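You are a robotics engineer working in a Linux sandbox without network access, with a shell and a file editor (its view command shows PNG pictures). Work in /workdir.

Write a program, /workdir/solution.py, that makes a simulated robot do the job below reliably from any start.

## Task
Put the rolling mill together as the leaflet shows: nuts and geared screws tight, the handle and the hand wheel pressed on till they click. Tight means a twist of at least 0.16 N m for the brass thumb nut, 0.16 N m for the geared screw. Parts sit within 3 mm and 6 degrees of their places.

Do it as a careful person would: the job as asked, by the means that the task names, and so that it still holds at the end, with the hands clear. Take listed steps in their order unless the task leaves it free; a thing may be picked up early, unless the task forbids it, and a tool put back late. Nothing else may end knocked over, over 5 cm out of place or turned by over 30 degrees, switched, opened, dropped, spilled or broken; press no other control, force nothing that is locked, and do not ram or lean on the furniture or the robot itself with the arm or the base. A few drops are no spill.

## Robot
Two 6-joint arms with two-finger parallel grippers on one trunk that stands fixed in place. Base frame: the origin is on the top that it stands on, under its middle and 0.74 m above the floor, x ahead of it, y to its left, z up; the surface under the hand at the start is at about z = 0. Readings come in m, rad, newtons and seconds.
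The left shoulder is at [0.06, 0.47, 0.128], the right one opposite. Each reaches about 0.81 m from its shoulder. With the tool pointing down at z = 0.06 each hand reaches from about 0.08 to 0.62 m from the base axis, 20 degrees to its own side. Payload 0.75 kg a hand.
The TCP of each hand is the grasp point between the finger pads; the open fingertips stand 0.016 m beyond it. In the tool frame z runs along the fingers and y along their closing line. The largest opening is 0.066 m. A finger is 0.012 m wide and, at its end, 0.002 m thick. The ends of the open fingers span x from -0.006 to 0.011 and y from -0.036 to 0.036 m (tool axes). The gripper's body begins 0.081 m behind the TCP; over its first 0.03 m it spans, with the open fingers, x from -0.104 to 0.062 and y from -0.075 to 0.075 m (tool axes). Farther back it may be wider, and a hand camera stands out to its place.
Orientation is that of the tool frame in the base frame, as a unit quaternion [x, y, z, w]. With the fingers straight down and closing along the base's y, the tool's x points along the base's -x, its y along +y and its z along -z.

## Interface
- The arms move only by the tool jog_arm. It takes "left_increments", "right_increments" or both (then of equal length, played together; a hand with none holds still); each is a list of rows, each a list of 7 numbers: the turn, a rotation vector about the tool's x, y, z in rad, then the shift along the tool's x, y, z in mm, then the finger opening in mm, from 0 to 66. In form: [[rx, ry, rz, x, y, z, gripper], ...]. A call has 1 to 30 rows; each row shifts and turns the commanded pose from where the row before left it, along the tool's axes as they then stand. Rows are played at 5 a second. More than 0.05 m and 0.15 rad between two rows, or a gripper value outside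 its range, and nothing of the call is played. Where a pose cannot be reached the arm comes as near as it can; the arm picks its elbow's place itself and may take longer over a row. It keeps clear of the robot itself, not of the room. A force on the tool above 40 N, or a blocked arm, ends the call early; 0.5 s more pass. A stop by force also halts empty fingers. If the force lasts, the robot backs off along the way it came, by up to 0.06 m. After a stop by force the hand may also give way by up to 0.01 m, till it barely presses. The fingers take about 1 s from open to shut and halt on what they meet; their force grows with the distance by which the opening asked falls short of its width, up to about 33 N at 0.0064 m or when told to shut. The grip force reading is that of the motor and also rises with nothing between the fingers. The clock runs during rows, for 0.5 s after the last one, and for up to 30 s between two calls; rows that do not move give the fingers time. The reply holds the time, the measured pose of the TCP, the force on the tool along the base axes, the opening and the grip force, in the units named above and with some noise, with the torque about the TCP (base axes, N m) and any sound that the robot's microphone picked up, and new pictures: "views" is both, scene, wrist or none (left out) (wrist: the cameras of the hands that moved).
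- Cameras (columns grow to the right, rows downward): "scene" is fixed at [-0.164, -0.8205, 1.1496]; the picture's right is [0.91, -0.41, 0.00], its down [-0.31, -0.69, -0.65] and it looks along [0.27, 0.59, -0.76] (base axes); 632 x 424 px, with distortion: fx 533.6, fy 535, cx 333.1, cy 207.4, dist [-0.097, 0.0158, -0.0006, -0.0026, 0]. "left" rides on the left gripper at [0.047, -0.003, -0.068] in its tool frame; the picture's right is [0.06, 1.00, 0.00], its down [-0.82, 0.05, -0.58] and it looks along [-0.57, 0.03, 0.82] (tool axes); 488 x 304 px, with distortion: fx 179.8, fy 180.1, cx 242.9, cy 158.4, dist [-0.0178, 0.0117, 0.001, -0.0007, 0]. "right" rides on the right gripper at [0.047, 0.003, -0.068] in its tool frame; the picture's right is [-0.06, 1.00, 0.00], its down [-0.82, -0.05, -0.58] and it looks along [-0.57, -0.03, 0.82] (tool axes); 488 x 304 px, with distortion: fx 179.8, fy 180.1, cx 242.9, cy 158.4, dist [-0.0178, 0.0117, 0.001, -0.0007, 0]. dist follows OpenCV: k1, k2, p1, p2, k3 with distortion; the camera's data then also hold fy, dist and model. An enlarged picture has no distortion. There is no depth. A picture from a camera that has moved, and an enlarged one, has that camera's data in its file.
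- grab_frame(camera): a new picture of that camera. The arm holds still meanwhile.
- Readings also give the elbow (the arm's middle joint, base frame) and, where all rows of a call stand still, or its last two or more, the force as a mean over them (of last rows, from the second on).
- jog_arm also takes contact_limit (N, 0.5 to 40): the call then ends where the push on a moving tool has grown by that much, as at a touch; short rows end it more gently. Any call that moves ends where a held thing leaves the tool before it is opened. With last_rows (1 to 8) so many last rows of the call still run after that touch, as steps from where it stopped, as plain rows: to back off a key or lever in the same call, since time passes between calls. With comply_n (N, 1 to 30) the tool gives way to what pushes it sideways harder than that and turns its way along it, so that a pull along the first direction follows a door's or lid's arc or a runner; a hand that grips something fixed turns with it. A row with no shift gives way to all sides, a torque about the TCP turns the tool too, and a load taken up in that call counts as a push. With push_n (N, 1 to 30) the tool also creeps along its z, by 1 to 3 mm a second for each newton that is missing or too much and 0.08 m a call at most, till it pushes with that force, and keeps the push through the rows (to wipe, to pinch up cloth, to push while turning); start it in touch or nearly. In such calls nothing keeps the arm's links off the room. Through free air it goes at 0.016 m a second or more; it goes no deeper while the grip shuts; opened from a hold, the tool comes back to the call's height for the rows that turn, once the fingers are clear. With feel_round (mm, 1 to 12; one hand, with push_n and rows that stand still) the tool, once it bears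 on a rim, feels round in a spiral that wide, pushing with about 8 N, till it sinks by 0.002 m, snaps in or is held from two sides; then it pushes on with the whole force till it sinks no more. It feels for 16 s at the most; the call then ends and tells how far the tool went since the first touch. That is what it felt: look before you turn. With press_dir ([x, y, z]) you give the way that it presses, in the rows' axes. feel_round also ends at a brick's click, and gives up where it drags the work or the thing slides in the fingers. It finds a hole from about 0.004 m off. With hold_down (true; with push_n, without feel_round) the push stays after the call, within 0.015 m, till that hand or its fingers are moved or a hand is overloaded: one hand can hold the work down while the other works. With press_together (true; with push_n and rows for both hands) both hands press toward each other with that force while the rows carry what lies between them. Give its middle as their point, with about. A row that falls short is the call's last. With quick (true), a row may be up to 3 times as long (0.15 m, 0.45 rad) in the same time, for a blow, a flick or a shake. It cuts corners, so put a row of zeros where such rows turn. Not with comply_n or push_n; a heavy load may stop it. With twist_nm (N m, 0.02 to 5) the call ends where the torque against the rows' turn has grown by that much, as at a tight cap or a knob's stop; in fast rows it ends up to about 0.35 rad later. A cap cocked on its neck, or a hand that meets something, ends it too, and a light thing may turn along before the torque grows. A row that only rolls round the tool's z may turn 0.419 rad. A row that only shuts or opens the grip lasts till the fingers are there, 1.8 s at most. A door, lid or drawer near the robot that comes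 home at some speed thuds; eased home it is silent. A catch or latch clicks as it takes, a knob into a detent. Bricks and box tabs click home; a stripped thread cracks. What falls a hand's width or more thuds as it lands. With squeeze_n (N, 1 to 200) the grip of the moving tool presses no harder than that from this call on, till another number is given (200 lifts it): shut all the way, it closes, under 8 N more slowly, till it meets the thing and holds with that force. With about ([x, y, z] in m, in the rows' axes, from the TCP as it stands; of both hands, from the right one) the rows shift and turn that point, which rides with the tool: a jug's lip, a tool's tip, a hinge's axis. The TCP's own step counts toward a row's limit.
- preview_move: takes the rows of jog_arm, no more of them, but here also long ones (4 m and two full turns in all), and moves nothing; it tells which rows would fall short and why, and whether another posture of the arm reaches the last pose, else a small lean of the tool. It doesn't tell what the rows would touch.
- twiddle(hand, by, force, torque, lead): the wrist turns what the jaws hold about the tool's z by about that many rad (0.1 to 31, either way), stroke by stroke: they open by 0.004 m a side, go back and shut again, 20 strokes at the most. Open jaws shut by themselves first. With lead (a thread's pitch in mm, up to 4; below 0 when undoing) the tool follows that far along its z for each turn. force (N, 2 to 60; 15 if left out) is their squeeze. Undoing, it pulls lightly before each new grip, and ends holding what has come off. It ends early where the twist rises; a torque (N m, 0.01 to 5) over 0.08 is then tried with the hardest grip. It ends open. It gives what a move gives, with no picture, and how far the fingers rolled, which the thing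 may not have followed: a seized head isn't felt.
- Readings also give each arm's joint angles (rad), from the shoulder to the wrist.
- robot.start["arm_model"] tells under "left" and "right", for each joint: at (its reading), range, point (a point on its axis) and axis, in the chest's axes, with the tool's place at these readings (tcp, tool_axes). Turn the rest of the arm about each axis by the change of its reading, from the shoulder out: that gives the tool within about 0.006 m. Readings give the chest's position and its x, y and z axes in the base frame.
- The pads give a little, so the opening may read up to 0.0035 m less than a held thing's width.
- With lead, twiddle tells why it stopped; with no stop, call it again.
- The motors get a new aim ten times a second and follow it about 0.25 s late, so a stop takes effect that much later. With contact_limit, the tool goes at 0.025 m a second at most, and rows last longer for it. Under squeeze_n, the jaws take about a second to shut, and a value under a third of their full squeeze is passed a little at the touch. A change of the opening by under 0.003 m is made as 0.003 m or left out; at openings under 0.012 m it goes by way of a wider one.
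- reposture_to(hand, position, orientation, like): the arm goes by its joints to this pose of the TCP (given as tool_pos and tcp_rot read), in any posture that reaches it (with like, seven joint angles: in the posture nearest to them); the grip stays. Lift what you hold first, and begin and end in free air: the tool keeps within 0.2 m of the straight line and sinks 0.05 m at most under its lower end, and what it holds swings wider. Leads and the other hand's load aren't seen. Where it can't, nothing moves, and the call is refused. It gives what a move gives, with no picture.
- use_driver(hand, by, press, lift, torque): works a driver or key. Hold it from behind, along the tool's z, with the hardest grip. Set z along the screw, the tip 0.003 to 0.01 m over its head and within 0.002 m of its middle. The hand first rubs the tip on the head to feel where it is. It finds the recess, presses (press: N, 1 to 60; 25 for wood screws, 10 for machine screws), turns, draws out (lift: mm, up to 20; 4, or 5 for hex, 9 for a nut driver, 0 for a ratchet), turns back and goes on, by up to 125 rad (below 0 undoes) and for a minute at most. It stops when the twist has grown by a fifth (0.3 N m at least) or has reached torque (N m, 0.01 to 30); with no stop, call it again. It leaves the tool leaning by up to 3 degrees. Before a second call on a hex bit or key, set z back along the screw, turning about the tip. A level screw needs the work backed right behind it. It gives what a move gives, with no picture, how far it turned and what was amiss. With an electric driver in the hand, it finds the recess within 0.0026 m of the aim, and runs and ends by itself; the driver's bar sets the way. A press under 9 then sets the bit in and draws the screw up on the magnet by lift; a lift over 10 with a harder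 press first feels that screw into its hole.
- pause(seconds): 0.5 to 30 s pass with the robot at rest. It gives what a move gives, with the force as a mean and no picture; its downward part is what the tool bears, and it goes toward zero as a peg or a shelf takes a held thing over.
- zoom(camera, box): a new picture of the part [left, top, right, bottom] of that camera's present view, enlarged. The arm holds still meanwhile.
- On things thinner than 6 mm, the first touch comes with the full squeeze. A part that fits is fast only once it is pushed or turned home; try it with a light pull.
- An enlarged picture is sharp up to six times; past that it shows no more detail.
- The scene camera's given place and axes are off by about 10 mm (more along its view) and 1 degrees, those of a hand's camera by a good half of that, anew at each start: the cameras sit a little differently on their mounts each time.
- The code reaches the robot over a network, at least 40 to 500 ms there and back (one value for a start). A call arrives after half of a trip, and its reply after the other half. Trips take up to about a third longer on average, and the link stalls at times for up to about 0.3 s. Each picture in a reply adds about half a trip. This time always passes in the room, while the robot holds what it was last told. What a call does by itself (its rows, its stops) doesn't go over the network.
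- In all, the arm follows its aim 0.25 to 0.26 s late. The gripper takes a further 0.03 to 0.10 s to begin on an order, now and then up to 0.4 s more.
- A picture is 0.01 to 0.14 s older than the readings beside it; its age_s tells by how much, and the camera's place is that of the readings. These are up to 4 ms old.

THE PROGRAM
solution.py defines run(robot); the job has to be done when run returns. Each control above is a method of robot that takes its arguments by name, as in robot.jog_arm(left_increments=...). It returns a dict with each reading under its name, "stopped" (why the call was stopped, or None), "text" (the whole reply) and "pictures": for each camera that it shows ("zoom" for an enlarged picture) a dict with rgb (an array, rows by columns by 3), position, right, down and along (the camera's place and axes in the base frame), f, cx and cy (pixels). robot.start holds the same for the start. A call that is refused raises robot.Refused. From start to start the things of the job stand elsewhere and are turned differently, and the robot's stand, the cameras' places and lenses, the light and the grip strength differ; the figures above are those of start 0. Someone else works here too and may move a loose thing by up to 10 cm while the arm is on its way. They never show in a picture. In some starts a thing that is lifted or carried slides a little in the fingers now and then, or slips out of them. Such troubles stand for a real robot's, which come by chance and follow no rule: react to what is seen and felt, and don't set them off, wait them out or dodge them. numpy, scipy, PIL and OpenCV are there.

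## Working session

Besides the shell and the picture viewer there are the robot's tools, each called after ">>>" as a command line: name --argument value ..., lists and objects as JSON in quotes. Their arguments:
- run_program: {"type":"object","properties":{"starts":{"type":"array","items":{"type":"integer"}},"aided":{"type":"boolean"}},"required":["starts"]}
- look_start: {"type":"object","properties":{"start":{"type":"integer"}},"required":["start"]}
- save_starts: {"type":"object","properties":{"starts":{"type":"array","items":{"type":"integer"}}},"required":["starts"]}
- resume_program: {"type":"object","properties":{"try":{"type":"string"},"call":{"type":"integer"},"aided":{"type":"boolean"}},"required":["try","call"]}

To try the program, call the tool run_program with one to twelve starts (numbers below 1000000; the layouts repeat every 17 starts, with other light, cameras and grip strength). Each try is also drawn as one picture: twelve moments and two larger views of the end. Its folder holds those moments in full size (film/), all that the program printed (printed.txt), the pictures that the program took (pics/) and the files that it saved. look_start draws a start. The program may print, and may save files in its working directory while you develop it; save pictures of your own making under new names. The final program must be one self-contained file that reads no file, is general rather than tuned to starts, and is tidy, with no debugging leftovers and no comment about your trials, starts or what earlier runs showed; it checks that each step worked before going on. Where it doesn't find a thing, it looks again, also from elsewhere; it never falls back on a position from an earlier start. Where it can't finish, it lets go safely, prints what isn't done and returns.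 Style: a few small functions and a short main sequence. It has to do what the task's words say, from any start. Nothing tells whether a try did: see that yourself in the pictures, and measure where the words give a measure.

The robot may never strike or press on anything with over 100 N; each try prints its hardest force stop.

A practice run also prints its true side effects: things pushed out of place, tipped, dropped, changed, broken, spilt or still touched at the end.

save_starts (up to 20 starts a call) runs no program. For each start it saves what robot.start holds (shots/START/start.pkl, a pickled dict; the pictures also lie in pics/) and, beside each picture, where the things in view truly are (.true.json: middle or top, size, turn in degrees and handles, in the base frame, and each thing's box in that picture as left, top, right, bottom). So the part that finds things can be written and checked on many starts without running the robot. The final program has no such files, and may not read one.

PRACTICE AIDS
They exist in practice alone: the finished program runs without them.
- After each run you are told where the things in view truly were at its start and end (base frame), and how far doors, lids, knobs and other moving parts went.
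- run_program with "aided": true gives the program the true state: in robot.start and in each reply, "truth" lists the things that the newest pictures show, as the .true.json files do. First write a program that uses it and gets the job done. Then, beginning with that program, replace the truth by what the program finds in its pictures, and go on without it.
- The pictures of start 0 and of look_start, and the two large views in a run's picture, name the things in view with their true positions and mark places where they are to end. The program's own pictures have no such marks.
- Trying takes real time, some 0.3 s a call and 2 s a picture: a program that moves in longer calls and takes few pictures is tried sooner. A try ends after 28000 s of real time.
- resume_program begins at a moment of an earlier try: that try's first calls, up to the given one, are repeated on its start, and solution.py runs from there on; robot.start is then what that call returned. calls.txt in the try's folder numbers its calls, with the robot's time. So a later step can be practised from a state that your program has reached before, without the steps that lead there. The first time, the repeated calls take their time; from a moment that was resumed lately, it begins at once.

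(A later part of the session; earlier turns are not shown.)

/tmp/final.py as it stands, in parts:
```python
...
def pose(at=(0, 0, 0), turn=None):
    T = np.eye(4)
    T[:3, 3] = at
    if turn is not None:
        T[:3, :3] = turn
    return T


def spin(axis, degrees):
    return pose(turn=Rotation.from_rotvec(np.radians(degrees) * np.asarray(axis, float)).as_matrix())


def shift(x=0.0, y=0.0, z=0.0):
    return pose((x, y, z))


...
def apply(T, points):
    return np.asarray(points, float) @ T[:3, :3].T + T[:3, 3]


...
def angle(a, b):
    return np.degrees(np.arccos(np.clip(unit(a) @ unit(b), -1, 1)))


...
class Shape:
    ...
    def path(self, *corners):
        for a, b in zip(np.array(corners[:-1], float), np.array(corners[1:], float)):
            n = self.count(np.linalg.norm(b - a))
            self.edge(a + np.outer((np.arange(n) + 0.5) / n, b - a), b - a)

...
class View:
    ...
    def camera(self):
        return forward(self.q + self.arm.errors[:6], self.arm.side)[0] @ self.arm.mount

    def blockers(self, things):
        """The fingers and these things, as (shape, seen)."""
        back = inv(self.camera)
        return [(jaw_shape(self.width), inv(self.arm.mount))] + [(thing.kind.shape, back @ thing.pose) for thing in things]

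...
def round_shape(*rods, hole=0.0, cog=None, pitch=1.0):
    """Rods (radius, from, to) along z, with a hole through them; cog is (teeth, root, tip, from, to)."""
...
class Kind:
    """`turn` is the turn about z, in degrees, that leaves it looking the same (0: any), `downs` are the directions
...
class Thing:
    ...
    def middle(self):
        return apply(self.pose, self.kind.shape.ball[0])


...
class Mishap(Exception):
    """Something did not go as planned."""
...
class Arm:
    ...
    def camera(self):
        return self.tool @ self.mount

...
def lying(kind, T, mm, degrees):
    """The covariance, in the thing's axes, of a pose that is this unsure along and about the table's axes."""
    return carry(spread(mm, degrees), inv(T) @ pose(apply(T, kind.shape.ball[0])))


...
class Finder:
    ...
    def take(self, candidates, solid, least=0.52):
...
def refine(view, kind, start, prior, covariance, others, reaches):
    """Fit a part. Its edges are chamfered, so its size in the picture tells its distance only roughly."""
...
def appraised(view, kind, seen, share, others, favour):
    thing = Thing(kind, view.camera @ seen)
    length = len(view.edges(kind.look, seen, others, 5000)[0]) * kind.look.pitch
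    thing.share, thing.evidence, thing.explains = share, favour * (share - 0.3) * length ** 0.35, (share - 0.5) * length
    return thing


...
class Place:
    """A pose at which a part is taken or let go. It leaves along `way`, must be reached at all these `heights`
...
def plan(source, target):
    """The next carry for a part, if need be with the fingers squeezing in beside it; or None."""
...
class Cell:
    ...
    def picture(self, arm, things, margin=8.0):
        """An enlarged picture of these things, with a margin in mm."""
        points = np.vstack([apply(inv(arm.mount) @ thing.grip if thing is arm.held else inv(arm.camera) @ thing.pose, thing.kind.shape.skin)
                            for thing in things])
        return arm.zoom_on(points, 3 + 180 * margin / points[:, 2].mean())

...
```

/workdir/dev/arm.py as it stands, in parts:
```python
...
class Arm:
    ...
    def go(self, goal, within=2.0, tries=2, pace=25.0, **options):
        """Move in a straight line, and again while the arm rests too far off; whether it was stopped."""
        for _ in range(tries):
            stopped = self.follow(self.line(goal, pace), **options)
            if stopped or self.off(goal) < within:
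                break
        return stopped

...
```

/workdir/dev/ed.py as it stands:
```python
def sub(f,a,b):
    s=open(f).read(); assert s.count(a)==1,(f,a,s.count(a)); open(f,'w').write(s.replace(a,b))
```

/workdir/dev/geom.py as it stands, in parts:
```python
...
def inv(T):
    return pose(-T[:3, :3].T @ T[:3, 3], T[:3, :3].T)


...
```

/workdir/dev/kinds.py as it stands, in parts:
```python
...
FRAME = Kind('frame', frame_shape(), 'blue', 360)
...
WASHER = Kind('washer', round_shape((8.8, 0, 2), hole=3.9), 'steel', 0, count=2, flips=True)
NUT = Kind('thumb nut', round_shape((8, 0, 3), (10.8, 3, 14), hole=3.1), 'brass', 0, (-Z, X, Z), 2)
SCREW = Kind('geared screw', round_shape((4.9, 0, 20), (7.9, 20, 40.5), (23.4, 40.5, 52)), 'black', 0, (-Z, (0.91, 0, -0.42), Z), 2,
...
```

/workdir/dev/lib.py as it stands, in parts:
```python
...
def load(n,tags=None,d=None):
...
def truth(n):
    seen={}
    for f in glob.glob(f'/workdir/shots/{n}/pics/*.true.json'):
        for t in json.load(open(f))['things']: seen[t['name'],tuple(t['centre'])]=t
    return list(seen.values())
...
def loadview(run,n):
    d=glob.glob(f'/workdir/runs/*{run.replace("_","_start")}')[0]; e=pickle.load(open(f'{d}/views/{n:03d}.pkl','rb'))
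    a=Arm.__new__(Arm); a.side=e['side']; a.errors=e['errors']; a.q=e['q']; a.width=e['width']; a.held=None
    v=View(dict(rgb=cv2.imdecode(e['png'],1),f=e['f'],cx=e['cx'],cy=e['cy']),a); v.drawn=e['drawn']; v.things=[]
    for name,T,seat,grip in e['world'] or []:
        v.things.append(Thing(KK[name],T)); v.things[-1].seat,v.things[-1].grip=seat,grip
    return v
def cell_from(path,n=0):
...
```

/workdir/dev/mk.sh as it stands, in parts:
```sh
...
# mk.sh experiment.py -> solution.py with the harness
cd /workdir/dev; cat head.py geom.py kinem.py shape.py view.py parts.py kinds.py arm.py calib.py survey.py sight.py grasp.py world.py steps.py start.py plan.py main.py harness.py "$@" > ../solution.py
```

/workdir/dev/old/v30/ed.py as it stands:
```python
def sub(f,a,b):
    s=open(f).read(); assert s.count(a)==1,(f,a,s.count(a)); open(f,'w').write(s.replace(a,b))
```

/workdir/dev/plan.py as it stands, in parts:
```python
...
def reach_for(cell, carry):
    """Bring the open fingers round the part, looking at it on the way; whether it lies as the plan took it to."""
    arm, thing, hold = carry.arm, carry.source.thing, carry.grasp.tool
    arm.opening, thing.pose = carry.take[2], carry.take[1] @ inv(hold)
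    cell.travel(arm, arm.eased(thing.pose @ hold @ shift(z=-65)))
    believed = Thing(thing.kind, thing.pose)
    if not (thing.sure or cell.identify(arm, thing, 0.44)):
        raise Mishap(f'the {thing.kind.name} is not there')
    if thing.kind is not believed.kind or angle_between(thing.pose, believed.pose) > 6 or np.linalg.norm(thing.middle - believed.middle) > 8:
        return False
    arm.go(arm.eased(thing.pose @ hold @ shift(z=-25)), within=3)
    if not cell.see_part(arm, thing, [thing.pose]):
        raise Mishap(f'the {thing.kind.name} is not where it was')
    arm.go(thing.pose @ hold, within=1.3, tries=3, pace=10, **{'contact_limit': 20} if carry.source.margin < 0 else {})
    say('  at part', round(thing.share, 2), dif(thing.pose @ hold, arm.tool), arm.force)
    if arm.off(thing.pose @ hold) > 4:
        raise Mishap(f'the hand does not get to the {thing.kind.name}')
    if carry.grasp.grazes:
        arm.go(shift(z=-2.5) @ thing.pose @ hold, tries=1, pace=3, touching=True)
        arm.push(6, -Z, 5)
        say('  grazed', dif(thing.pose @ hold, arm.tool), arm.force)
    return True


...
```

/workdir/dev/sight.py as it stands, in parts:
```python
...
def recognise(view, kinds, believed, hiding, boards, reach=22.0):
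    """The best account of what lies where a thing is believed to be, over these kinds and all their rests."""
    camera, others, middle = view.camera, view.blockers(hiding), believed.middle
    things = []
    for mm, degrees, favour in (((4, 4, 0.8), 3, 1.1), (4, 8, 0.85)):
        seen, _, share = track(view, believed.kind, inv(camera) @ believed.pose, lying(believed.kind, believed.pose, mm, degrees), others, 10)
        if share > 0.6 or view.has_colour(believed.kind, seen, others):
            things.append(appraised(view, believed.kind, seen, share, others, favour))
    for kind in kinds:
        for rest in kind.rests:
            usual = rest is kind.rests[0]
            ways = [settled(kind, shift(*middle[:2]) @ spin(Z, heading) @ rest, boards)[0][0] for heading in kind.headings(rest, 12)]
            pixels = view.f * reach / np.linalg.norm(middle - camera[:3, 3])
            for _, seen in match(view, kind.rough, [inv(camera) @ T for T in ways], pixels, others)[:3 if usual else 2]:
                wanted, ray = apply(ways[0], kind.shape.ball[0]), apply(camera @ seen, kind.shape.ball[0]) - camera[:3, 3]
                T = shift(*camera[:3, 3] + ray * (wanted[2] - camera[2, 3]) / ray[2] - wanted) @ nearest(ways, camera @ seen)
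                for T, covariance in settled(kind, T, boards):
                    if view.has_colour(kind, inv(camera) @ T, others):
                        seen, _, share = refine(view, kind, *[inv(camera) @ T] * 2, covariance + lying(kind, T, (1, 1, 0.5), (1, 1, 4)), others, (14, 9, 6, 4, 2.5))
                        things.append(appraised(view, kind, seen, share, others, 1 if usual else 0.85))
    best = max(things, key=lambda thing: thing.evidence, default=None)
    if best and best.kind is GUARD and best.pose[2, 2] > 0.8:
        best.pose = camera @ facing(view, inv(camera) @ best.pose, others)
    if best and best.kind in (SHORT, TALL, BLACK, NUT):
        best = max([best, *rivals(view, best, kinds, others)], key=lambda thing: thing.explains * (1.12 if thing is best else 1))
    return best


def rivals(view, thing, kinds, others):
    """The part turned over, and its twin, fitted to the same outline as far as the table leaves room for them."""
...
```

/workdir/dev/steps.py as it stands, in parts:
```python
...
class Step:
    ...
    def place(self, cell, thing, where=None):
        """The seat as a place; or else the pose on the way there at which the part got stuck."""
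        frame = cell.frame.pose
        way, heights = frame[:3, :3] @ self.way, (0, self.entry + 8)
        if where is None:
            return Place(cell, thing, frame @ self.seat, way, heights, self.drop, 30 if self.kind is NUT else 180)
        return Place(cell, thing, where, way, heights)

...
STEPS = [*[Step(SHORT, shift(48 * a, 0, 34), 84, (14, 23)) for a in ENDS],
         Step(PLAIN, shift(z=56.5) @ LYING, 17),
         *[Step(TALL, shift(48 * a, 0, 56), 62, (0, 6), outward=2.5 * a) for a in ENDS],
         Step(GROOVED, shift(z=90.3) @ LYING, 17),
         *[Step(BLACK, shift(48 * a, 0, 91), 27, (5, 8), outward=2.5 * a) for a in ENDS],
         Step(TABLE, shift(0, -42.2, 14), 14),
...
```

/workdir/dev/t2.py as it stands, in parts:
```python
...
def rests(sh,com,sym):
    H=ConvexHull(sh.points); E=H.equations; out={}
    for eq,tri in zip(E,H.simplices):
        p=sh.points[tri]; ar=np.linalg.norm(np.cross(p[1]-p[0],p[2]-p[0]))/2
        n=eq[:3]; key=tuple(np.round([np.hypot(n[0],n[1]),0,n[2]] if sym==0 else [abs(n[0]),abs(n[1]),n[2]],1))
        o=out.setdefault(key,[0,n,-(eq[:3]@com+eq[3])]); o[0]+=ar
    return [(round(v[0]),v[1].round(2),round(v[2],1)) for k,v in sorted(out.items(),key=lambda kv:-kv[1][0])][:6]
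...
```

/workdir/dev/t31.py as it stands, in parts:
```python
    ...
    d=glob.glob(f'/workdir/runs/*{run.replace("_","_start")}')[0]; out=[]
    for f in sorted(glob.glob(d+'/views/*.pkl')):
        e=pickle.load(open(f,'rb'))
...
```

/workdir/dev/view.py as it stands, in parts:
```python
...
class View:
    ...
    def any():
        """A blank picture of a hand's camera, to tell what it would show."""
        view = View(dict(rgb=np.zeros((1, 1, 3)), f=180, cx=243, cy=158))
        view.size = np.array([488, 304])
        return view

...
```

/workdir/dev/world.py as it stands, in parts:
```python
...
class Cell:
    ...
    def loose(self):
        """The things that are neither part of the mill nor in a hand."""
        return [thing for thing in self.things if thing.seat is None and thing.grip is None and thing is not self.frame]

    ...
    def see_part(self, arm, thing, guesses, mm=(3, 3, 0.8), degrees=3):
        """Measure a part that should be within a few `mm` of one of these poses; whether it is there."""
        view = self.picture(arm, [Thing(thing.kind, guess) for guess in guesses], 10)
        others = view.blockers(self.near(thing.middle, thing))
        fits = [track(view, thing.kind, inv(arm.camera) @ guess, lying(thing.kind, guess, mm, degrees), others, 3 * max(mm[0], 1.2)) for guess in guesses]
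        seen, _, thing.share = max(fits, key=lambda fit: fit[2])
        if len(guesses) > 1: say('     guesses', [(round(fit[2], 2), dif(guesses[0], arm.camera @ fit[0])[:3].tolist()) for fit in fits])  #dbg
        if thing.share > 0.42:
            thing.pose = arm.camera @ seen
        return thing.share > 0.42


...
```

```bash
cd /workdir/dev; cat harness.py | head -90; cat grasp.py; cat steps.py
```

```text
import pickle, time, os, re, glob, sys
np.set_printoptions(precision=2, suppress=True, linewidth=200)
OUT = open('out.txt', 'w', buffering=1)
CALLS, SIM, VIEWS, CAP = [0], [0.0], [0], [2800]
def say(*a): print(f'[{CALLS[0]} {SIM[0]:.0f}s v{VIEWS[0]}]', *a, file=OUT)
def dif(A, B):
    s = step_of(inv(A) @ B); return np.r_[s[:3], np.degrees(s[3:])].round(1)
START = int((re.findall(r'start(\d+)', os.getcwd()) or [os.environ.get('START', 0)])[0])
JOGS = open('jogs.pkl', 'wb')
class Proxy:
    def __init__(s, robot): s.robot, s.start, s.Refused = robot, robot.start, robot.Refused
    def __getattr__(s, name):
        def call(**k):
            r = getattr(s.robot, name)(**k); CALLS[0] += 1
            SIM[0] = r.get('time', SIM[0])
            if SIM[0] > CAP[0]: CAP[0] = 1e9; raise TimeoutError('cap')
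            if name != 'zoom': pickle.dump((CALLS[0], name, k, {a: b for a, b in r.items() if a not in ('pictures', 'truth')}), JOGS); JOGS.flush()
            if r.get('stopped') or name not in ('jog_arm', 'zoom') or 'push_n' in k or 'sound' in r:
                say('   >', name, ' '.join(l for l in r['text'].split('\n') if not re.match(r'(time|left_|right_|chest|(left|right) joints allow)', l))[:420])
            return r
        return call
os.makedirs('views', exist_ok=True)
LAST = []
def flush_view():
    for v, n in LAST:
        im = (255 * (v.rgb / 255) ** 0.7).astype(np.uint8); im = cv2.resize(im, None, fx=1.5, fy=1.5, interpolation=cv2.INTER_CUBIC)
        for k, (name, shape, seen, share, others) in enumerate(v.drawn):
            P, _ = v.edges(shape, seen, others, 500)
            for u in v.project(apply(seen, P)): cv2.circle(im, tuple(int(round(((a + .5) * 1.5 - .5) * 16)) for a in u), 13, (0, 255, 0), -1, cv2.LINE_AA, 4)
            cv2.putText(im, f'{n} {name} {share:.2f}', (4, 16 + 16 * k), 0, .5, (255, 0, 255), 1, cv2.LINE_AA)
        if not v.drawn: cv2.putText(im, f'{n}', (4, 16), 0, .5, (255, 0, 255), 1, cv2.LINE_AA)
        cv2.imwrite(f'views/{n:03d}.jpg', im[..., ::-1])
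        pickle.dump(dict(png=cv2.imencode('.png', v.rgb)[1], f=v.f, cx=v.centre[0], cy=v.centre[1], q=v.q, errors=v.errors, side=v.arm.side, width=v.width,
                         drawn=[(d[0], d[2], d[3]) for d in v.drawn], world=v.world), open(f'views/{n:03d}.pkl', 'wb'))
    LAST.clear()
CELL = []
def world_of(cell): return [(t.kind.name, t.pose, t.seat, t.grip) for t in cell.things]
_zoom = Arm.zoom
def _logzoom(self, box):
    flush_view(); v = _zoom(self, box); VIEWS[0] += 1
    v.drawn, v.errors, v.world = [], self.errors.copy(), world_of(CELL[0]) if CELL else None
    LAST.append((v, VIEWS[0])); return v
Arm.zoom = _logzoom
_track = track
def track(view, kind, seen, covariance, others, reach):
    r = _track(view, kind, seen, covariance, others, reach)
    view.drawn.append((kind.name, kind.look, r[0], r[2], others)); return r
_recognise = recognise
def recognise(view, kinds, middle, hiding, *a, **k):
    t = _recognise(view, kinds, middle, hiding, *a, **k); view.drawn.clear()
    if t: view.drawn.append(('? ' + t.kind.name, t.kind.look, inv(view.camera) @ t.pose, t.share, view.blockers(hiding)))
    return t
KK = {k.name: k for k in PARTS + (FRAME, LEAFLET, ROLLER_BOARD, PARTS_BOARD, ROBOT, UNSEEN, WALL)}
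def checkpoint(cell, name):
    pickle.dump(dict(calls=CALLS[0], state=cell.calibration.state, cov=cell.calibration.covariance, world=world_of(cell),
                     arms=[(a.slack, a.opening, a.parked, a.held and cell.things.index(a.held)) for a in cell.arms]), open(f'cp_{name}.pkl', 'wb'))
    say('checkpoint', name)
def restore(robot, path=None, fresh=False):
    path = path and sorted(glob.glob(f'/workdir/runs/{path[0]}_start{START}/cp_{path[1]}.pkl'))[-1]
    cell = Cell(Proxy(robot)); CELL.append(cell); cal = cell.calibration
    if path:
        c = pickle.load(open(path, 'rb')); CALLS[0] = 0 if fresh else c['calls']; cell.things = []
        for name, T, seat, grip in c['world']:
            cell.things.append(Thing(KK[name], T)); cell.things[-1].seat, cell.things[-1].grip = seat, grip
        for a, (slack, opening, parked, held) in zip(cell.arms, c['arms']): a.slack, a.opening, a.parked, a.held = slack, opening, parked, held and cell.things[held]
        for a in cell.arms:
            a.hold = a.width
            if fresh: a.slack, a.parked, a.opening = np.zeros(6), False, OPEN
        if cell.things[1].kind is not WALL: cell.things.insert(1, Thing(WALL, shift(y=590 if START in (4, 8) else 640)))
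        if cell.things[2].kind is not WALL: cell.things.insert(2, Thing(WALL, shift(BACK_WALL, 400) @ spin(Z, -90)))
        cell.place_wall(cell.things[1].pose[1, 3])
    else:
        start_up(cell); checkpoint(cell, 'start'); return cell
    cal.state, cal.covariance = c['state'], c['cov']
    for a in cell.arms: a.errors = cal.state[cal.block(a)]
    cell.frame = [t for t in cell.things if t.kind is FRAME][0]; cell.boards = [t for t in cell.things if t.kind in (ROLLER_BOARD, PARTS_BOARD)]
    cell.rebuild_mill(); cell.frame.sure = True
    return cell


def work(cell, which):
    try:
        for k in which:
            t0 = time.process_time()
            n = sum(t.seat is not None for t in cell.things); say('STEP', k)
            if not install(cell, STEPS[k]):
                say('FAILED', k)
                if n == sum(t.seat is not None for t in cell.things): break
            checkpoint(cell, k); say('cpu', round(time.process_time() - t0, 1))
    except Exception as e:
# ---------------------------------------------------------------- ways to hold a part

# where the fingers pinch: the point, the closing line, the width there and how far the fingertips go past the point
PINCHES = {
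    SHORT: [((0, 0, 12), X, 29.2, 3), ((11.5, 0, 11), Y, 44, 4), ((0, 12, 11), Z, 22, 3)],
    TALL: [((0, 0, 24), X, 29.2, 3), ((11.5, 0, 17.5), Y, 44, 4), ((0, 12, 17.5), Z, 35, 3)],
    BLACK: [((0, 0, 14.5), X, 29.2, 3), ((11.5, 0, 9), Y, 44, 4), ((0, 12, 9), Z, 18, 3)],
    PLAIN: [((0, 0, -6), X, 32, 6)],
    GROOVED: [((0, 0, -8), X, 32, 6)],
    TABLE: [((0, 0, 60), X, 53.6, 3), ((0, 9, 60), X, 53.6, 3), ((0, 0, 35), Y, 16, 4), ((0, 0, 35), X, 16, 4), ((21, 0, 59), Y, 44, 4)],
    GUARD: [((0, 0, 90), Y, 44, 4), ((0, 0, 55), Y, 44, 4), ((0, 19, 55), X, 19, 3), ((0, -19, 55), X, 19, 3)],
    BRIDGE: [((0, 0, 20), X, 16.1, 6), ((0, 0, 20), Y, 16.1, 6), ((0, 22, 4.85), Z, 9.7, 6), ((28, 0, 4.85), Z, 9.7, 6)],
    WASHER: [((0, 0, 1), X, 17.6, 2.5), ((0, 0, 1), X, 17.6, 0)],
    NUT: [((0, 0, 9.5), X, 21.6, 5), ((0, 0, 10), X, 21.6, 2), ((0, 0, 6), X, 21.6, 2)],
    SCREW: [((0, 0, 46.5), X, 46.6, 5.5), ((0, 0, 44), X, 46.6, 2), ((0, 0, 27), X, 15.8, 3)],
    GEAR: [((0, 0, 6.5), X, 46.6, 4), ((0, 0, 17.5), X, 17.6, 3.5)],
    HANDLE: [((0, 0, 5.5), X, 17, 4), ((0, 0, 19), Y, 17, 5), ((17, 0, 19), Z, 11.8, 3.5), ((-17, 0, 19), Z, 11.8, 3.5)],
    WHEEL: [((0, 0, 16), X, 55.6, 5), ((0, 0, 13), X, 55.6, 2), ((0, 0, 3.5), X, 19, 2)]}
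REGRASP, RISKS = 3.0, {SCREW: 15, WASHER: 40, TABLE: 1.5, PLAIN: 15, GROOVED: 15, HANDLE: 3}  # the cost of setting a part down


class Grasp:
    """`tool` is the tool's pose in the part's axes; `slant` is the angle between the fingers and the part's axis.
    With a grasp that `grazes`, the fingertips go on down to the top on which the part lies."""

    def __init__(self, kind, pinch, rank, degrees, sign):
        point, closing, self.width, bite = pinch
        start = -Z if closing[2] == 0 else Y
        way = spin(closing, degrees)[:3, :3] @ start
        self.kind, self.slant = kind, angle(way, -Z)
        self.tool = pose(point, np.c_[np.cross(sign * closing, way), sign * closing, way]) @ shift(-1.2 if kind in (NUT, SCREW) else -2.5, 0, bite - 16)
        self.grazes = not bite
        if self.grazes:
            corner = min(apply(self.tool, [(-1, 0, 16), (9, 0, 16)]), key=lambda each: each[2])
            self.tool = pose((point - corner) * [0, min(self.slant / 40, 0.7), 1] + 2.5 * Z) @ self.tool
        self.cost = 0.3 * rank + self.grazes * (3 + self.slant / 4) + 0.05 * max(0, -apply(inv(self.tool), kind.shape.ball[0])[0])

    def possible(self):
        return hand_shape(round(self.width + 3)).gap(self.kind.shape, inv(self.tool), 2) > 0.3

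    def discourage(self):
        """Make this grasp and those like it a little dearer, after it has failed."""
        for other in grasps(self.kind):
            other.cost += 0.8 * (other.width == self.width and angle_between(other.tool, self.tool) < 20)


@functools.lru_cache(None)
def grasps(kind):
    return [Grasp(kind, pinch, rank, degrees, sign) for rank, pinch in enumerate(PINCHES[kind])
            for degrees in np.arange(-180, 180, 7.5) for sign in ((1, -1) if kind.turn else (1,))]


@functools.lru_cache(None)
def symmetries(kind):
    turned = [spin(Z, degrees) for degrees in range(0, 360, kind.turn or 10)]
    middle = pose(kind.shape.ball[0] * Z)
    return np.array(turned + [T @ middle @ spin(X, 180) @ inv(middle) for T in turned if kind.flips])


class Place:
    """A pose at which a part is taken or let go. It leaves along `way`, must be reached at all these `heights`
    along it, and may be let go between the two heights of `drop`. The hand keeps `margin` from all else."""

    def __init__(self, cell, thing, where, way=Z, heights=(0, 35), drop=(0, 0), slant=180):
        self.cell, self.thing, self.way, self.heights, self.drop = cell, thing, way, heights, drop
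        self.pose, self.grasps, self.checked, self.margin = where, grasps(thing.kind), {}, 1.5
        self.tools = where @ symmetries(thing.kind) @ np.array([grasp.tool for grasp in self.grasps])[:, None]
        able = (self.tools[..., 2, 2] < 0.15) & np.array([grasp.slant <= slant for grasp in self.grasps])[:, None]
        able &= (self.tools[..., 2, :] @ HAND_CORNERS.T).min(-1) > 4
        self.costs = {arm: np.full(able.shape, np.inf) for arm in cell.arms}
        for arm in cell.arms:
            self.costs[arm][able] = np.max([arm.effort(pose(way * h) @ self.tools[able]) for h in heights], axis=0)

    def option(self, arm, g):
        """The cheapest free way to use a grasp here: (cost, tool pose, opening, height of letting go), or an endless cost."""
        if (arm, g) not in self.checked:
            costs, best = self.costs[arm][g], (np.inf,)
            for s in np.argsort(costs)[:24]:
                if costs[s] < best[0] - 0.3 and self.grasps[g].possible:
                    best = min(best, self.free(self.tools[g, s], self.grasps[g], costs[s]), key=lambda each: each[0])
            self.checked[arm, g] = best
        return self.checked[arm, g]

    def free(self, tool, grasp, cost):
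        room = lambda height, opening: self.cell.room(pose(self.way * height) @ tool, opening, skip=self.thing, most=8)
        for play in (16, 8) if self.margin > 0 else (9, 5):
            opening = min(grasp.width + play, OPEN)
            for height in np.unique(np.linspace(self.drop[0], self.drop[1], 4)) if room(self.drop[1], opening) > self.margin else ():
                least = room(height, opening)
                if least > self.margin and all(room(h, opening) > self.margin + 1 for h in (height + 15, height + 30, self.heights[-1])):
                    return cost + (8 - least) / 6 + 3 * max(-least, 0) + (height - self.drop[0]) / 8 + (16 - play) / 16, tool, opening, height
        return np.inf,

    def best_costs(self, arm):
        """For each grasp what it costs here, as far as that has been checked."""
        return np.array([self.checked.get((arm, g), (cost,))[0] for g, cost in enumerate(self.costs[arm].min(1))])


class Carry:
    """One hand takes a part at one place and lets it go at another; `take` and `put` are options of these places."""

    def __init__(self, source, target, arm, g):
        self.arm, self.grasp, self.g, self.source, self.target = arm, source.grasps[g], g, source, target
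        self.put = target.option(arm, g)
        self.take = source.option(arm, g) if self.put[0] < np.inf else self.put
        self.cost = self.take[0] + self.put[0] + self.grasp.cost


def bounds(source, target):
    """For each arm and grasp, what carrying a part between two places costs at least."""
    return np.array([source.best_costs(arm) + target.best_costs(arm) for arm in source.costs]) + [grasp.cost for grasp in source.grasps]


def direct(source, target, limit=np.inf):
    """The cheapest carry from one place to another that costs less than the limit, or None."""
    best, least = None, bounds(source, target)
    for n, g in zip(*np.unravel_index(np.argsort(least, axis=None), least.shape)):
        if least[n, g] >= limit - 0.3:
            break
        carry = Carry(source, target, source.cell.arms[n], g)
        if carry.cost < limit:
            best, limit = carry, carry.cost
    return best


def free_spots(cell, thing):
    """Places on the bare table with room for a part: some that both arms reach well and some near the part."""
    grid = np.array([(x, y, 5.0) for x in range(110, 490, 15) for y in range(-330, 340, 15)])
    room = np.min([-other.kind.shape.depth(apply(inv(other.pose), grid)) for other in cell.things
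                   if other is not thing and other.seat is None], axis=0) - min(np.ptp(thing.kind.shape.bounds, axis=0).max() / 2, 70)
    stretch = np.max([np.linalg.norm((grid - shoulder(side))[:, :2], axis=1) for side in (1, -1)], axis=0)
    spots = []
    for cost in [stretch] * 4 + [np.linalg.norm(grid - thing.middle, axis=1)] * 2:
        k = np.argmin(cost - 2 * np.minimum(room, 50) + 1e4 * (room < 12))
        spots += [grid[k, :2]] * bool(room[k] >= 12)
        room = np.where(np.linalg.norm(grid - grid[k], axis=1) < 40, 0, room)
    return spots


def stops(source, rests):
    """Places on the table at which the part could be let go in these rests."""
    cell, thing = source.cell, source.thing
    return [Place(cell, thing, shift(*spot) @ spin(Z, heading) @ rest) for spot in free_spots(cell, thing)
            for rest in rests for heading in thing.kind.headings(rest, 30)]


def whole_way(source, target):
    """The first carry on the cheapest way to the target, straight there or by way of the table; or None."""
    kind, best = source.thing.kind, direct(source, target)
    limit = (best.cost if best else 60.0) - REGRASP
    risk = {stop: RISKS.get(kind, 0) if stop.pose[2, 2] > 0.999 else 2 for stop in (stops(source, kind.rests) if limit > 1 else ())}
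    for n in range(60):
        least = {stop: bounds(source, stop).min() + bounds(stop, target).min() + risk[stop] for stop in risk}
        stop = min(least, key=least.get, default=None)
        if stop is None or least[stop] > limit - 0.5 or best and n >= 10:
            break
        extra, there = risk.pop(stop), direct(source, stop, limit)
        onward = there and direct(stop, target, limit - there.cost - extra)
        if onward:
            best, limit = there, there.cost + onward.cost + extra
    return best


def part_way(source, target):
    """A carry to a free spot that turns the part as far as it can towards the way it is to lie; or None.
    The part may be let go a little short of a rest, to topple into it."""
    kind = source.thing.kind
    turns = lambda T, rest: [each[2, :3] for each in T @ symmetries(kind)] @ rest[2, :3]
    for rest in sorted(kind.rests, key=lambda each: -turns(target.pose, each).max()):
        up = (source.pose @ symmetries(kind))[turns(source.pose, rest).argmax(), 2, :3]
        for lie in (rest, kind.short_of(rest, up)):
            ranked = sorted(stops(source, [lie]), key=lambda stop: bounds(source, stop).min())
            carry = next(filter(None, (direct(source, stop) for stop in ranked[:12])), None)
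            if carry:
                return carry
    return None


def plan(source, target):
    """The next carry for a part, if need be with the fingers squeezing in beside it; or None."""
    for source.margin in (1.5, -2.5):
        source.checked.clear()
        carry = whole_way(source, target) or part_way(source, target)
        if carry:
            return carry
    return None
# ---------------------------------------------------------------- the leaflet

class Step:
    """A part and its seat in the frame's axes. It comes in along `way`, meets its first narrow place `entry` mm before
    the seat, may be let go between the two heights of `drop`, and stays at the height `rest` till it is screwed or pressed home.
    A block slides down its slot pressed `outward`, so as to pass the end of the roller. A small part with rounded edges
    seems farther from the camera than it is, and is aimed so much `farther`."""

    def __init__(self, kind, seat, entry, drop=(0, 0), rest=0.0, way=Z, outward=0.0, farther=0.0):
        self.kind, self.seat, self.entry, self.drop, self.rest = kind, seat, entry, drop, rest
        self.way, self.outward, self.farther = way, outward, farther

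    def place(self, cell, thing, where=None):
        """The seat as a place; or else the pose on the way there at which the part got stuck."""
        frame = cell.frame.pose
        way, heights = frame[:3, :3] @ self.way, (0, self.entry + 8)
        if where is None:
            return Place(cell, thing, frame @ self.seat, way, heights, self.drop, 30 if self.kind is NUT else 180)
        return Place(cell, thing, where, way, heights)

    def at(self, cell, seat, height):
        return cell.frame.pose @ pose(self.way * height) @ seat


ENDS, LYING = (-1, 1), spin(Y, 90)
STEPS = [*[Step(SHORT, shift(48 * a, 0, 34), 84, (14, 23)) for a in ENDS],
         Step(PLAIN, shift(z=56.5) @ LYING, 17),
         *[Step(TALL, shift(48 * a, 0, 56), 62, (0, 6), outward=2.5 * a) for a in ENDS],
         Step(GROOVED, shift(z=90.3) @ LYING, 17),
         *[Step(BLACK, shift(48 * a, 0, 91), 27, (5, 8), outward=2.5 * a) for a in ENDS],
         Step(TABLE, shift(0, -42.2, 14), 14),
         Step(GUARD, shift(-75, 0, 14), 13),
         Step(BRIDGE, shift(z=118), 28),
         *[Step(WASHER, shift(48 * a, 26 * a, 128), 18, (3, 9), farther=1.0) for a in ENDS],
         *[Step(NUT, shift(48 * a, 26 * a, 130), 16, (7.5, 7.5), 7.4) for a in ENDS],
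         *[Step(SCREW, shift(48 * a, 0, 110), 18, (9.5, 9.5), 9.3) for a in ENDS],
         Step(GEAR, shift(z=150), 10),
         Step(HANDLE, shift(z=170), 11, (5, 5.5), 1.2, farther=0.5),
         Step(WHEEL, shift(69, 0, 56.5) @ LYING, 19.5, (3.5, 3.5), 2.6, way=X)]
```

```bash
cd /workdir/dev; export OMP_NUM_THREADS=1 OPENBLAS_NUM_THREADS=1; cat > t37.py <<'E'
from lib import *
def mk(r,h,R=10.8,hole=3.1): return Kind('thumb nut', round_shape((r, 0, h), (R, h, 14), hole=hole), 'brass', 0, (-Z, X, Z), 2)
for run,n in (('031_116',167),('031_116',168),('031_115',210),('031_115',211),('031_116',163),('031_116',153),('031_116',164)):
    v=loadview(run,n); name,seen,share=v.drawn[-1]; T=v.camera@seen; others=v.blockers([])
    def fit(k,T):
        s,_,sh=refine(v,k,*[inv(v.camera)@T]*2,lying(k,T,1.5,2),others,(9,6,4,2.5)); t=appraised(v,k,s,sh,others,1); return round(sh,2),round(t.explains),round(t.middle[2],1)
    print(run,n,'up',fit(NUT,T), round(T[2,3],1))
    for r in (6.5,7,7.5,8):
        print('   ',r,[fit(mk(r,h),T@shift(z=14+h*f)@spin(X,180)) for h in (3,4,5) for f in (0,0.5)])
E
python t37.py
```

```text
031_116 167 up (0.69, 28, np.float64(6.4)) -0.4
    6.5 [(0.65, 31, np.float64(7.8)), (0.64, 29, np.float64(8.7)), (0.7, 43, np.float64(8.2)), (0.81, 66, np.float64(9.6)), (0.37, -28, np.float64(6.2)), (0.77, 59, np.float64(10.4))]
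    7 [(0.69, 42, np.float64(7.7)), (0.7, 43, np.float64(8.6)), (0.41, -20, np.float64(7.0)), (0.74, 53, np.float64(9.5)), (0.42, -18, np.float64(6.5)), (0.78, 62, np.float64(10.3))]
    7.5 [(0.5, 1, np.float64(7.7)), (0.53, 7, np.float64(8.6)), (0.43, -16, np.float64(7.3)), (0.65, 34, np.float64(9.4)), (0.37, -29, np.float64(6.9)), (0.64, 30, np.float64(9.7))]
    8 [(0.52, 6, np.float64(7.6)), (0.49, -2, np.float64(8.8)), (0.5, 1, np.float64(7.7)), (0.57, 17, np.float64(9.2)), (0.38, -25, np.float64(7.2)), (0.55, 11, np.float64(9.3))]
031_116 168 up (0.91, 44, np.float64(6.8)) -0.4
    6.5 [(0.76, 45, np.float64(7.5)), (0.78, 48, np.float64(8.7)), (0.83, 56, np.float64(7.8)), (0.86, 61, np.float64(9.3)), (0.93, 73, np.float64(8.1)), (0.93, 74, np.float64(10.0))]
    7 [(0.94, 78, np.float64(7.6)), (0.95, 79, np.float64(8.8)), (0.96, 78, np.float64(7.8)), (0.94, 76, np.float64(9.3)), (0.93, 71, np.float64(7.9)), (0.93, 70, np.float64(9.9))]
    7.5 [(0.83, 61, np.float64(6.9)), (0.85, 64, np.float64(8.2)), (0.73, 42, np.float64(6.8)), (0.78, 50, np.float64(8.4)), (0.7, 37, np.float64(6.9)), (0.72, 39, np.float64(8.8))]
    8 [(0.52, 4, np.float64(6.8)), (0.52, 3, np.float64(8.0)), (0.5, 0, np.float64(7.0)), (0.6, 19, np.float64(8.9)), (0.48, -4, np.float64(6.9)), (0.55, 10, np.float64(9.5))]
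031_115 210 up (0.71, 30, np.float64(6.4)) -0.6
    6.5 [(0.65, 31, np.float64(7.6)), (0.66, 34, np.float64(8.6)), (0.34, -35, np.float64(6.0)), (0.78, 60, np.float64(9.4)), (0.34, -33, np.float64(6.0)), (0.75, 53, np.float64(10.0))]
    7 [(0.69, 42, np.float64(7.7)), (0.72, 49, np.float64(8.6)), (0.33, -37, np.float64(6.2)), (0.73, 51, np.float64(9.3)), (0.36, -31, np.float64(6.3)), (0.73, 51, np.float64(10.1))]
    7.5 [(0.58, 17, np.float64(7.6)), (0.7, 45, np.float64(8.6)), (0.4, -23, np.float64(6.6)), (0.66, 35, np.float64(9.3)), (0.32, -39, np.float64(6.0)), (0.67, 37, np.float64(9.9))]
    8 [(0.53, 7, np.float64(7.6)), (0.57, 15, np.float64(8.6)), (0.26, -55, np.float64(6.3)), (0.63, 30, np.float64(9.2)), (0.31, -42, np.float64(6.6)), (0.56, 13, np.float64(10.0))]
031_115 211 up (0.81, 34, np.float64(7.0)) -0.5
    6.5 [(0.79, 50, np.float64(7.7)), (0.78, 48, np.float64(8.9)), (0.87, 64, np.float64(7.9)), (0.88, 66, np.float64(9.6)), (0.89, 66, np.float64(8.1)), (0.88, 65, np.float64(10.2))]
    7 [(0.87, 67, np.float64(7.6)), (0.87, 67, np.float64(8.8)), (0.86, 65, np.float64(7.6)), (0.88, 67, np.float64(9.3)), (0.88, 67, np.float64(8.0)), (0.88, 66, np.float64(10.0))]
    7.5 [(0.74, 45, np.float64(7.2)), (0.74, 44, np.float64(8.4)), (0.7, 38, np.float64(7.3)), (0.72, 40, np.float64(9.0)), (0.7, 37, np.float64(7.5)), (0.7, 36, np.float64(9.6))]
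    8 [(0.49, -1, np.float64(7.3)), (0.49, -1, np.float64(8.6)), (0.46, -8, np.float64(7.4)), (0.47, -6, np.float64(9.1)), (0.49, -3, np.float64(7.6)), (0.55, 10, np.float64(9.9))]
031_116 163 up (0.85, 50, np.float64(8.4)) 0.5
    6.5 [(0.51, 2, np.float64(8.8)), (0.52, 4, np.float64(10.0)), (0.53, 6, np.float64(9.2)), (0.53, 6, np.float64(10.8)), (0.54, 9, np.float64(9.5)), (0.55, 10, np.float64(11.5))]
    7 [(0.51, 2, np.float64(8.9)), (0.52, 5, np.float64(10.0)), (0.48, -5, np.float64(9.2)), (0.52, 4, np.float64(10.8)), (0.53, 7, np.float64(9.5)), (0.54, 8, np.float64(11.5))]
    7.5 [(0.51, 2, np.float64(8.9)), (0.5, 0, np.float64(10.0)), (0.5, -1, np.float64(9.3)), (0.5, 1, np.float64(10.8)), (0.52, 4, np.float64(9.5)), (0.53, 6, np.float64(11.5))]
    8 [(0.48, -4, np.float64(8.9)), (0.52, 5, np.float64(10.1)), (0.52, 4, np.float64(9.3)), (0.53, 7, np.float64(10.8)), (0.55, 11, np.float64(9.6)), (0.55, 12, np.float64(11.5))]
031_116 153 up (0.78, 40, np.float64(7.5)) 0.1
    6.5 [(0.54, 9, np.float64(8.0)), (0.55, 12, np.float64(9.2)), (0.5, 0, np.float64(8.2)), (0.5, 0, np.float64(9.8)), (0.45, -12, np.float64(8.4)), (0.44, -12, np.float64(10.4))]
    7 [(0.53, 6, np.float64(8.0)), (0.53, 8, np.float64(9.2)), (0.49, -2, np.float64(8.2)), (0.49, -3, np.float64(9.8)), (0.44, -13, np.float64(8.4)), (0.41, -19, np.float64(10.4))]
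    7.5 [(0.52, 4, np.float64(8.0)), (0.52, 5, np.float64(9.2)), (0.48, -5, np.float64(8.2)), (0.48, -5, np.float64(9.8)), (0.43, -15, np.float64(8.4)), (0.41, -20, np.float64(10.4))]
    8 [(0.51, 2, np.float64(8.0)), (0.51, 2, np.float64(9.2)), (0.47, -7, np.float64(8.2)), (0.47, -7, np.float64(9.8)), (0.43, -15, np.float64(8.4)), (0.43, -16, np.float64(10.4))]
031_116 164 up (0.81, 44, np.float64(7.7)) 0.5
    6.5 [(0.34, -33, np.float64(8.2)), (0.46, -9, np.float64(9.8)), (0.3, -43, np.float64(7.7)), (0.47, -6, np.float64(10.7)), (0.31, -41, np.float64(7.7)), (0.52, 4, np.float64(11.7))]
    7 [(0.34, -36, np.float64(8.2)), (0.44, -12, np.float64(9.8)), (0.29, -45, np.float64(7.7)), (0.46, -10, np.float64(10.7)), (0.3, -43, np.float64(7.7)), (0.51, 3, np.float64(11.7))]
    7.5 [(0.34, -36, np.float64(8.2)), (0.44, -14, np.float64(9.8)), (0.29, -47, np.float64(7.7)), (0.48, -4, np.float64(10.8)), (0.31, -42, np.float64(7.7)), (0.49, -2, np.float64(11.6))]
    8 [(0.33, -40, np.float64(8.2)), (0.43, -16, np.float64(9.9)), (0.31, -42, np.float64(7.7)), (0.46, -9, np.float64(10.7)), (0.32, -38, np.float64(7.7)), (0.4, -21, np.float64(10.8))]
```

```bash
cd /workdir/dev; export OMP_NUM_THREADS=1 OPENBLAS_NUM_THREADS=1; cp -r . /tmp/v31_backup 2>/dev/null; cat > e33.py <<'E'
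from ed import sub
sub('kinds.py', "round_shape((8, 0, 3), (10.8, 3, 14), hole=3.1)", "round_shape((6.9, 0, 3), (10.8, 3, 14), hole=3.1)")
sub('sight.py', """        best = max([best, *rivals(view, best, kinds, others)], key=lambda thing: thing.explains * (1.12 if thing is best else 1))
    return best
""", """        best = likeliest(view, best, kinds, others)
    return best


def likeliest(view, thing, kinds, others):
    \"\"\"The part as it was found, or a rival that explains clearly more of the picture.\"\"\"
    return max([thing, *rivals(view, thing, kinds, others)], key=lambda each: each.explains * (1.12 if each is thing else 1))
""")
E
PYTHONPATH=. python e33.py; cat > t38.py <<'E'
from lib import *
print([t for t in truth(0) if 'nut' in t['name']][:1])
t0=time.time()
for d in sorted(glob.glob('/workdir/runs/03[01]_start*')+glob.glob('/workdir/runs/029_start*')):
    run=os.path.basename(d).replace('_start','_'); out=[]
    for f in sorted(glob.glob(d+'/views/*.pkl')):
        n=int(os.path.basename(f)[:3])
        if n<130: continue
        e=pickle.load(open(f,'rb'))
        if not e['drawn'] or not e['drawn'][0][0].endswith('thumb nut'): continue
        name,seen,share=max(e['drawn'],key=lambda x:x[2])
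        if share<0.42: continue
        v=loadview(run,n); T=v.camera@seen
        held=any(t.grip is not None for t in v.things)
        if held: continue
        others=v.blockers([t for t in v.things if t.seat is not None and np.linalg.norm(t.middle-T[:3,3])>12 or t.kind is FRAME])
        a=appraised(v,NUT,seen,share,others,1); r=list(rivals(v,a,[NUT],others))
        out.append(f"{n}:{a.explains:.0f}/{r[0].explains:.0f}"+('!!!' if r[0].explains>a.explains else '') if r else f'{n}:-')
    print(run,' '.join(out),flush=True)
print(time.time()-t0)
E
timeout 400 python t38.py; cat x7.py
```

```text
[{'name': 'brass thumb nut', 'centre': [0.276, -0.239, 0.016], 'size': [0.023, 0.022, 0.014], 'yaw': -83.0, 'tilt': 0, 'foot_top_z': [0.009, 0.023]}]
029_72 158:42/-6 159:32/-22 164:32/-46 165:48/6 167:44/-14 168:43/12 169:48/1 175:35/-45 176:44/-32 178:48/-12
029_74 166:48/5 167:47/1 172:32/-38 173:40/-13 175:34/-18 176:32/-19 177:32/-31 182:32/-47 183:40/9 185:31/-20
029_79 160:48/11 161:36/-26 166:33/-44 167:52/-3 169:45/1 170:36/-5 171:42/-4 176:20/-45 177:48/-7 179:29/-8
029_83 152:28/-26 153:32/-34 158:26/-46 159:54/-24 161:24/-16 162:54/3 163:55/7 168:30/-34 169:44/-28 171:37/-20
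030_100 154:37/-11 155:32/-41 160:29/-44 161:48/4 163:51/3 164:35/-3 165:42/-25 170:22/-45 171:44/-32 173:34/-8
030_101 152:26/-9 153:43/-6 158:32/-43 159:44/-27 161:36/-17 162:44/4 163:30/-34 168:30/-41 169:48/-27 171:40/-11
030_85 162:35/-4 163:37/-8 168:35/-45 169:46/-28 171:40/-12 172:40/-13 173:26/-25 179:35/-40 180:42/-8 182:40/-17
030_86 151:33/-5 152:48/4 157:28/-31 158:47/6 160:41/-7 161:50/-5 162:35/-43 168:20/-38 169:33/-34 171:34/-11
030_87 152:41/1 153:41/-21 158:32/-45 159:60/2 161:44/7 162:43/-6 163:34/-35 168:40/-39 169:54/-34 171:40/-12
030_88 164:28/-21 165:33/-32 170:28/-24 171:59/13 173:50/3 174:34/-6 175:43/-2 181:28/-15 182:50/1 184:36/-44
030_90 160:39/15 161:46/-7 166:27/-34 167:55/-7 169:45/-8 170:42/-6 171:31/-42 176:21/-49 177:34/-42 179:30/-20
030_93 153:37/-8 154:42/-37 159:35/-45 160:52/-21 162:37/-11 163:58/9 164:32/-6 169:26/-17 170:39/-30 172:32/-11
030_95 
030_97 154:41/-2 155:39/-10 160:30/-54 161:47/-25 163:36/-7 164:51/-17 165:27/-44 170:35/-46 171:26/-34 173:40/-15
030_98 163:26/-0 164:35/-15 169:15/-44 170:33/-28 172:38/-9 173:46/5 174:42/-6 179:33/-21 180:47/-17 182:24/-19
030_99 152:40/8 153:39/-39 158:24/-48 159:37/-24 161:38/-15 162:44/5 163:32/-37 168:28/-34 169:23/-35 171:19/-20
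031_102 155:41/-2 156:40/-12 161:31/-47 162:56/-21 164:35/-1 165:22/-19 166:41/-50 171:24/-48 172:47/-22 174:43/-3
031_104 151:36/-5 152:34/-48 157:32/-42 158:43/-28 160:40/-6 161:42/7 162:36/-42 167:27/-43 168:35/-29 170:32/-11
031_105 159:29/-10 160:26/-31 165:36/-45 166:45/-5 168:41/-21 169:49/-2 171:32/-16 172:45/9 173:48/14 179:28/-53 180:40/-12 182:23/-15
031_106 163:32/-19 164:27/-44 170:28/-18 171:48/1 173:45/-4 174:48/1 175:35/-9 180:28/-22 181:48/-25 183:28/-22
031_107 160:42/18 161:40/-13 166:27/-25 167:44/-31 169:42/-16 170:41/5 171:40/-5 176:35/-47 177:51/1 179:36/-8
031_108 164:35/-9 165:45/-6 170:21/-22 171:50/-1 173:36/-6 174:36/-14 175:34/-33 180:24/-42 181:56/7 183:26/-15
031_109 154:38/7 155:31/-40 161:29/-46 162:43/-26 164:31/-14 165:44/-2 166:40/-42 172:35/-46 173:39/-24 175:36/-21
031_111 150:30/-28 151:24/-25 156:18/-48 157:60/4 159:44/1 160:43/1 161:32/-41 166:34/-35 167:50/-12 169:37/-0
031_112 155:40/-5 156:31/-37 161:36/-34 162:53/-11 164:35/-16 165:49/-15 166:40/-40 171:18/-42 172:55/-11 174:30/-13
031_113 187:43/8 188:43/4 193:35/-44 194:54/1 196:48/-7 197:48/0 198:32/-37 203:20/-38 204:49/-9 206:40/-8
031_115 162:43/10 163:40/3 168:35/-48 169:58/-21 171:40/-3 172:49/1 173:38/-35 210:30/45!!! 211:33/64!!! 219:-1/18!!! 220:0/-23 222:9/33!!! 223:26/45!!! 225:11/44!!! 226:17/36!!! 228:19/33!!! 229:27/26 231:14/34!!!
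031_116 153:36/8 154:44/7 159:20/-47 160:55/2 162:45/-10 163:49/6 164:40/-33 167:26/35!!! 168:42/71!!! 173:-11/-43 174:34/68!!! 176:17/-11 177:39/59!!! 179:23/-5 180:37/9 182:10/28!!! 183:42/9 185:8/-12
12.198352575302124
import traceback
_run, _install, _start_up, _Cell = run, install, start_up, Cell
def Cell(robot):
    CELL.append(_Cell(Proxy(robot))); return CELL[-1]
def start_up(cell):
    _start_up(cell); checkpoint(cell, 'start')
def install(cell, step):
    k, t0 = STEPS.index(step), time.process_time(); say('STEP', k)
    done = _install(cell, step)
    if not done: say('FAILED', k)
    checkpoint(cell, k); say('cpu', round(time.process_time() - t0, 1))
    return done
def run(robot):
    try:
        _run(robot); say('END', CELL[0].arms[0].bumps, CELL[0].arms[1].bumps)
    except Exception:
        say(traceback.format_exc()[-900:])
    flush_view()
```

```bash
cd /workdir/dev; export OMP_NUM_THREADS=1 OPENBLAS_NUM_THREADS=1; cat > e34.py <<'E'
from ed import sub
sub('world.py', """        if thing.share > 0.42:
            thing.pose = arm.camera @ seen
        return""", """        if thing.share > 0.42:
            found = appraised(view, thing.kind, seen, thing.share, others, 1)
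            thing.pose = (likeliest(view, found, [NUT], others) if thing.kind is NUT else found).pose
        return""")
sub('world.py', '''of one of these poses; whether it is there."""''', '''of one of these poses; whether it is there.
        A nut may turn out to lie the other way up."""''')
sub('plan.py', """        raise Mishap(f'the {thing.kind.name} is not where it was')
    arm.go(thing.pose @ hold, within=1.3""", """        raise Mishap(f'the {thing.kind.name} is not where it was')
    if angle(thing.pose[:3, 2], believed.pose[:3, 2]) > 90:
        return False
    arm.go(thing.pose @ hold, within=1.3""")
E
PYTHONPATH=. python e34.py; cat > t39.py <<'E'
from lib import *
for run,xy in (('031_start116',(428,-47)),('031_start115',(107,-208)),('031_start116',(250,200))):
    cell=cell_from(f'/workdir/runs/{run}/cp_13.pkl')
    t=[t for t in cell.loose() if t.kind is NUT][0]; t.pose=shift(*xy)@NUT.rests[2]; step=STEPS[14]
    for k in range(4):
        t0=time.time(); source,target=Place(cell,t,t.pose),step.place(cell,t); c=plan(source,target)
        if not c: print('no plan'); break
        print(run,c.arm.name,round(c.cost,1),'slant',round(c.grasp.slant),'pinch',apply(c.grasp.tool,(1.2,0,16)).round(1),'tilt',round(angle(c.take[1][:3,2],-Z)),round(angle(c.put[1][:3,2],-Z)),'direct' if c.target is target else (c.target.pose[:3,3].round(),round(angle(c.target.pose[:3,2],Z))),round(time.time()-t0,1))
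        if c.target is target: break
        t.pose=c.put[1]@inv(c.grasp.tool)
E
python t39.py; sed -n 1,12p x6.py; cat mk.sh; grep -n "^50[0-9]" ../runs/031_start116/calls.txt | cut -c1-150
```

```text
031_start116 right 6.9 slant 142 pinch [ 0.  -1.2  7.6] tilt 38 53 (array([114.,  39.,  11.]), 90) 1.3
031_start116 left 6.1 slant 45 pinch [0.  1.4 8.6] tilt 45 45 (array([140.,  75.,   0.]), 0) 3.5
031_start116 right 0.6 slant 8 pinch [ 0.  -0.3  8. ] tilt 8 8 direct 0.7
031_start115 right 5.9 slant 135 pinch [ 0.  -1.4  7.4] tilt 45 45 (array([114.,  39.,  11.]), 90) 1.2
031_start115 left 6.1 slant 45 pinch [0.  1.4 8.6] tilt 45 45 (array([140.,  75.,   0.]), 0) 2.8
031_start115 right 0.6 slant 8 pinch [ 0.  -0.3  8. ] tilt 8 8 direct 0.7
no plan

RNG = np.random.default_rng(START + 100); ARMED = []; CAP[0] = 3100
_jog = Arm.jog
def jog(self, rows, **options):
    if ARMED and self.held and len(rows) > 9 and not options:
        ARMED.clear(); k = int(RNG.integers(3, min(len(rows) - 2, 27))); name = self.held.kind.name
        full = [[float(v) for v in row] + [0.0 if i < k - 1 else min(66.0, self.hold + 8)] for i, row in enumerate(rows[:k + 2])]
        self.note(self.robot.jog_arm(**{self.name + '_increments': full}))
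        self.note(self.robot.jog_arm(**{self.name + '_increments': [[0, 0, 0, 0, 0, 0, 0.0]] * 5}))
        r = self.robot.grab_frame(camera='scene'); tr = r.get('truth') or []; tr = tr['things'] if isinstance(tr, dict) else tr
        say('DROPPED', name, k, len(rows), self.tool[:3, 3].round(), [(t['name'], np.round(1000 * np.array(t.get('centre', [0]))).tolist(), np.round(1000 * np.array(t.get('size', [0]))).tolist()) for t in tr if name.split()[-1] in t['name']])
        raise Slip(f'the {name} slipped out of the fingers')
#!/bin/bash
# mk.sh experiment.py -> solution.py with the harness
cd /workdir/dev; cat head.py geom.py kinem.py shape.py view.py parts.py kinds.py arm.py calib.py survey.py sight.py grasp.py world.py steps.py start.py plan.py main.py harness.py "$@" > ../solution.py
500:500 886.7 s jog_arm
501:501 887.9 s jog_arm
502:502 889.1 s jog_arm
503:503 890.4 s jog_arm
504:504 892.7 s jog_arm
505:505 893.6 s jog_arm
506:506 895.4 s jog_arm
507:507 902.3 s jog_arm
508:508 905.5 s jog_arm
509:509 905.7 s zoom
```

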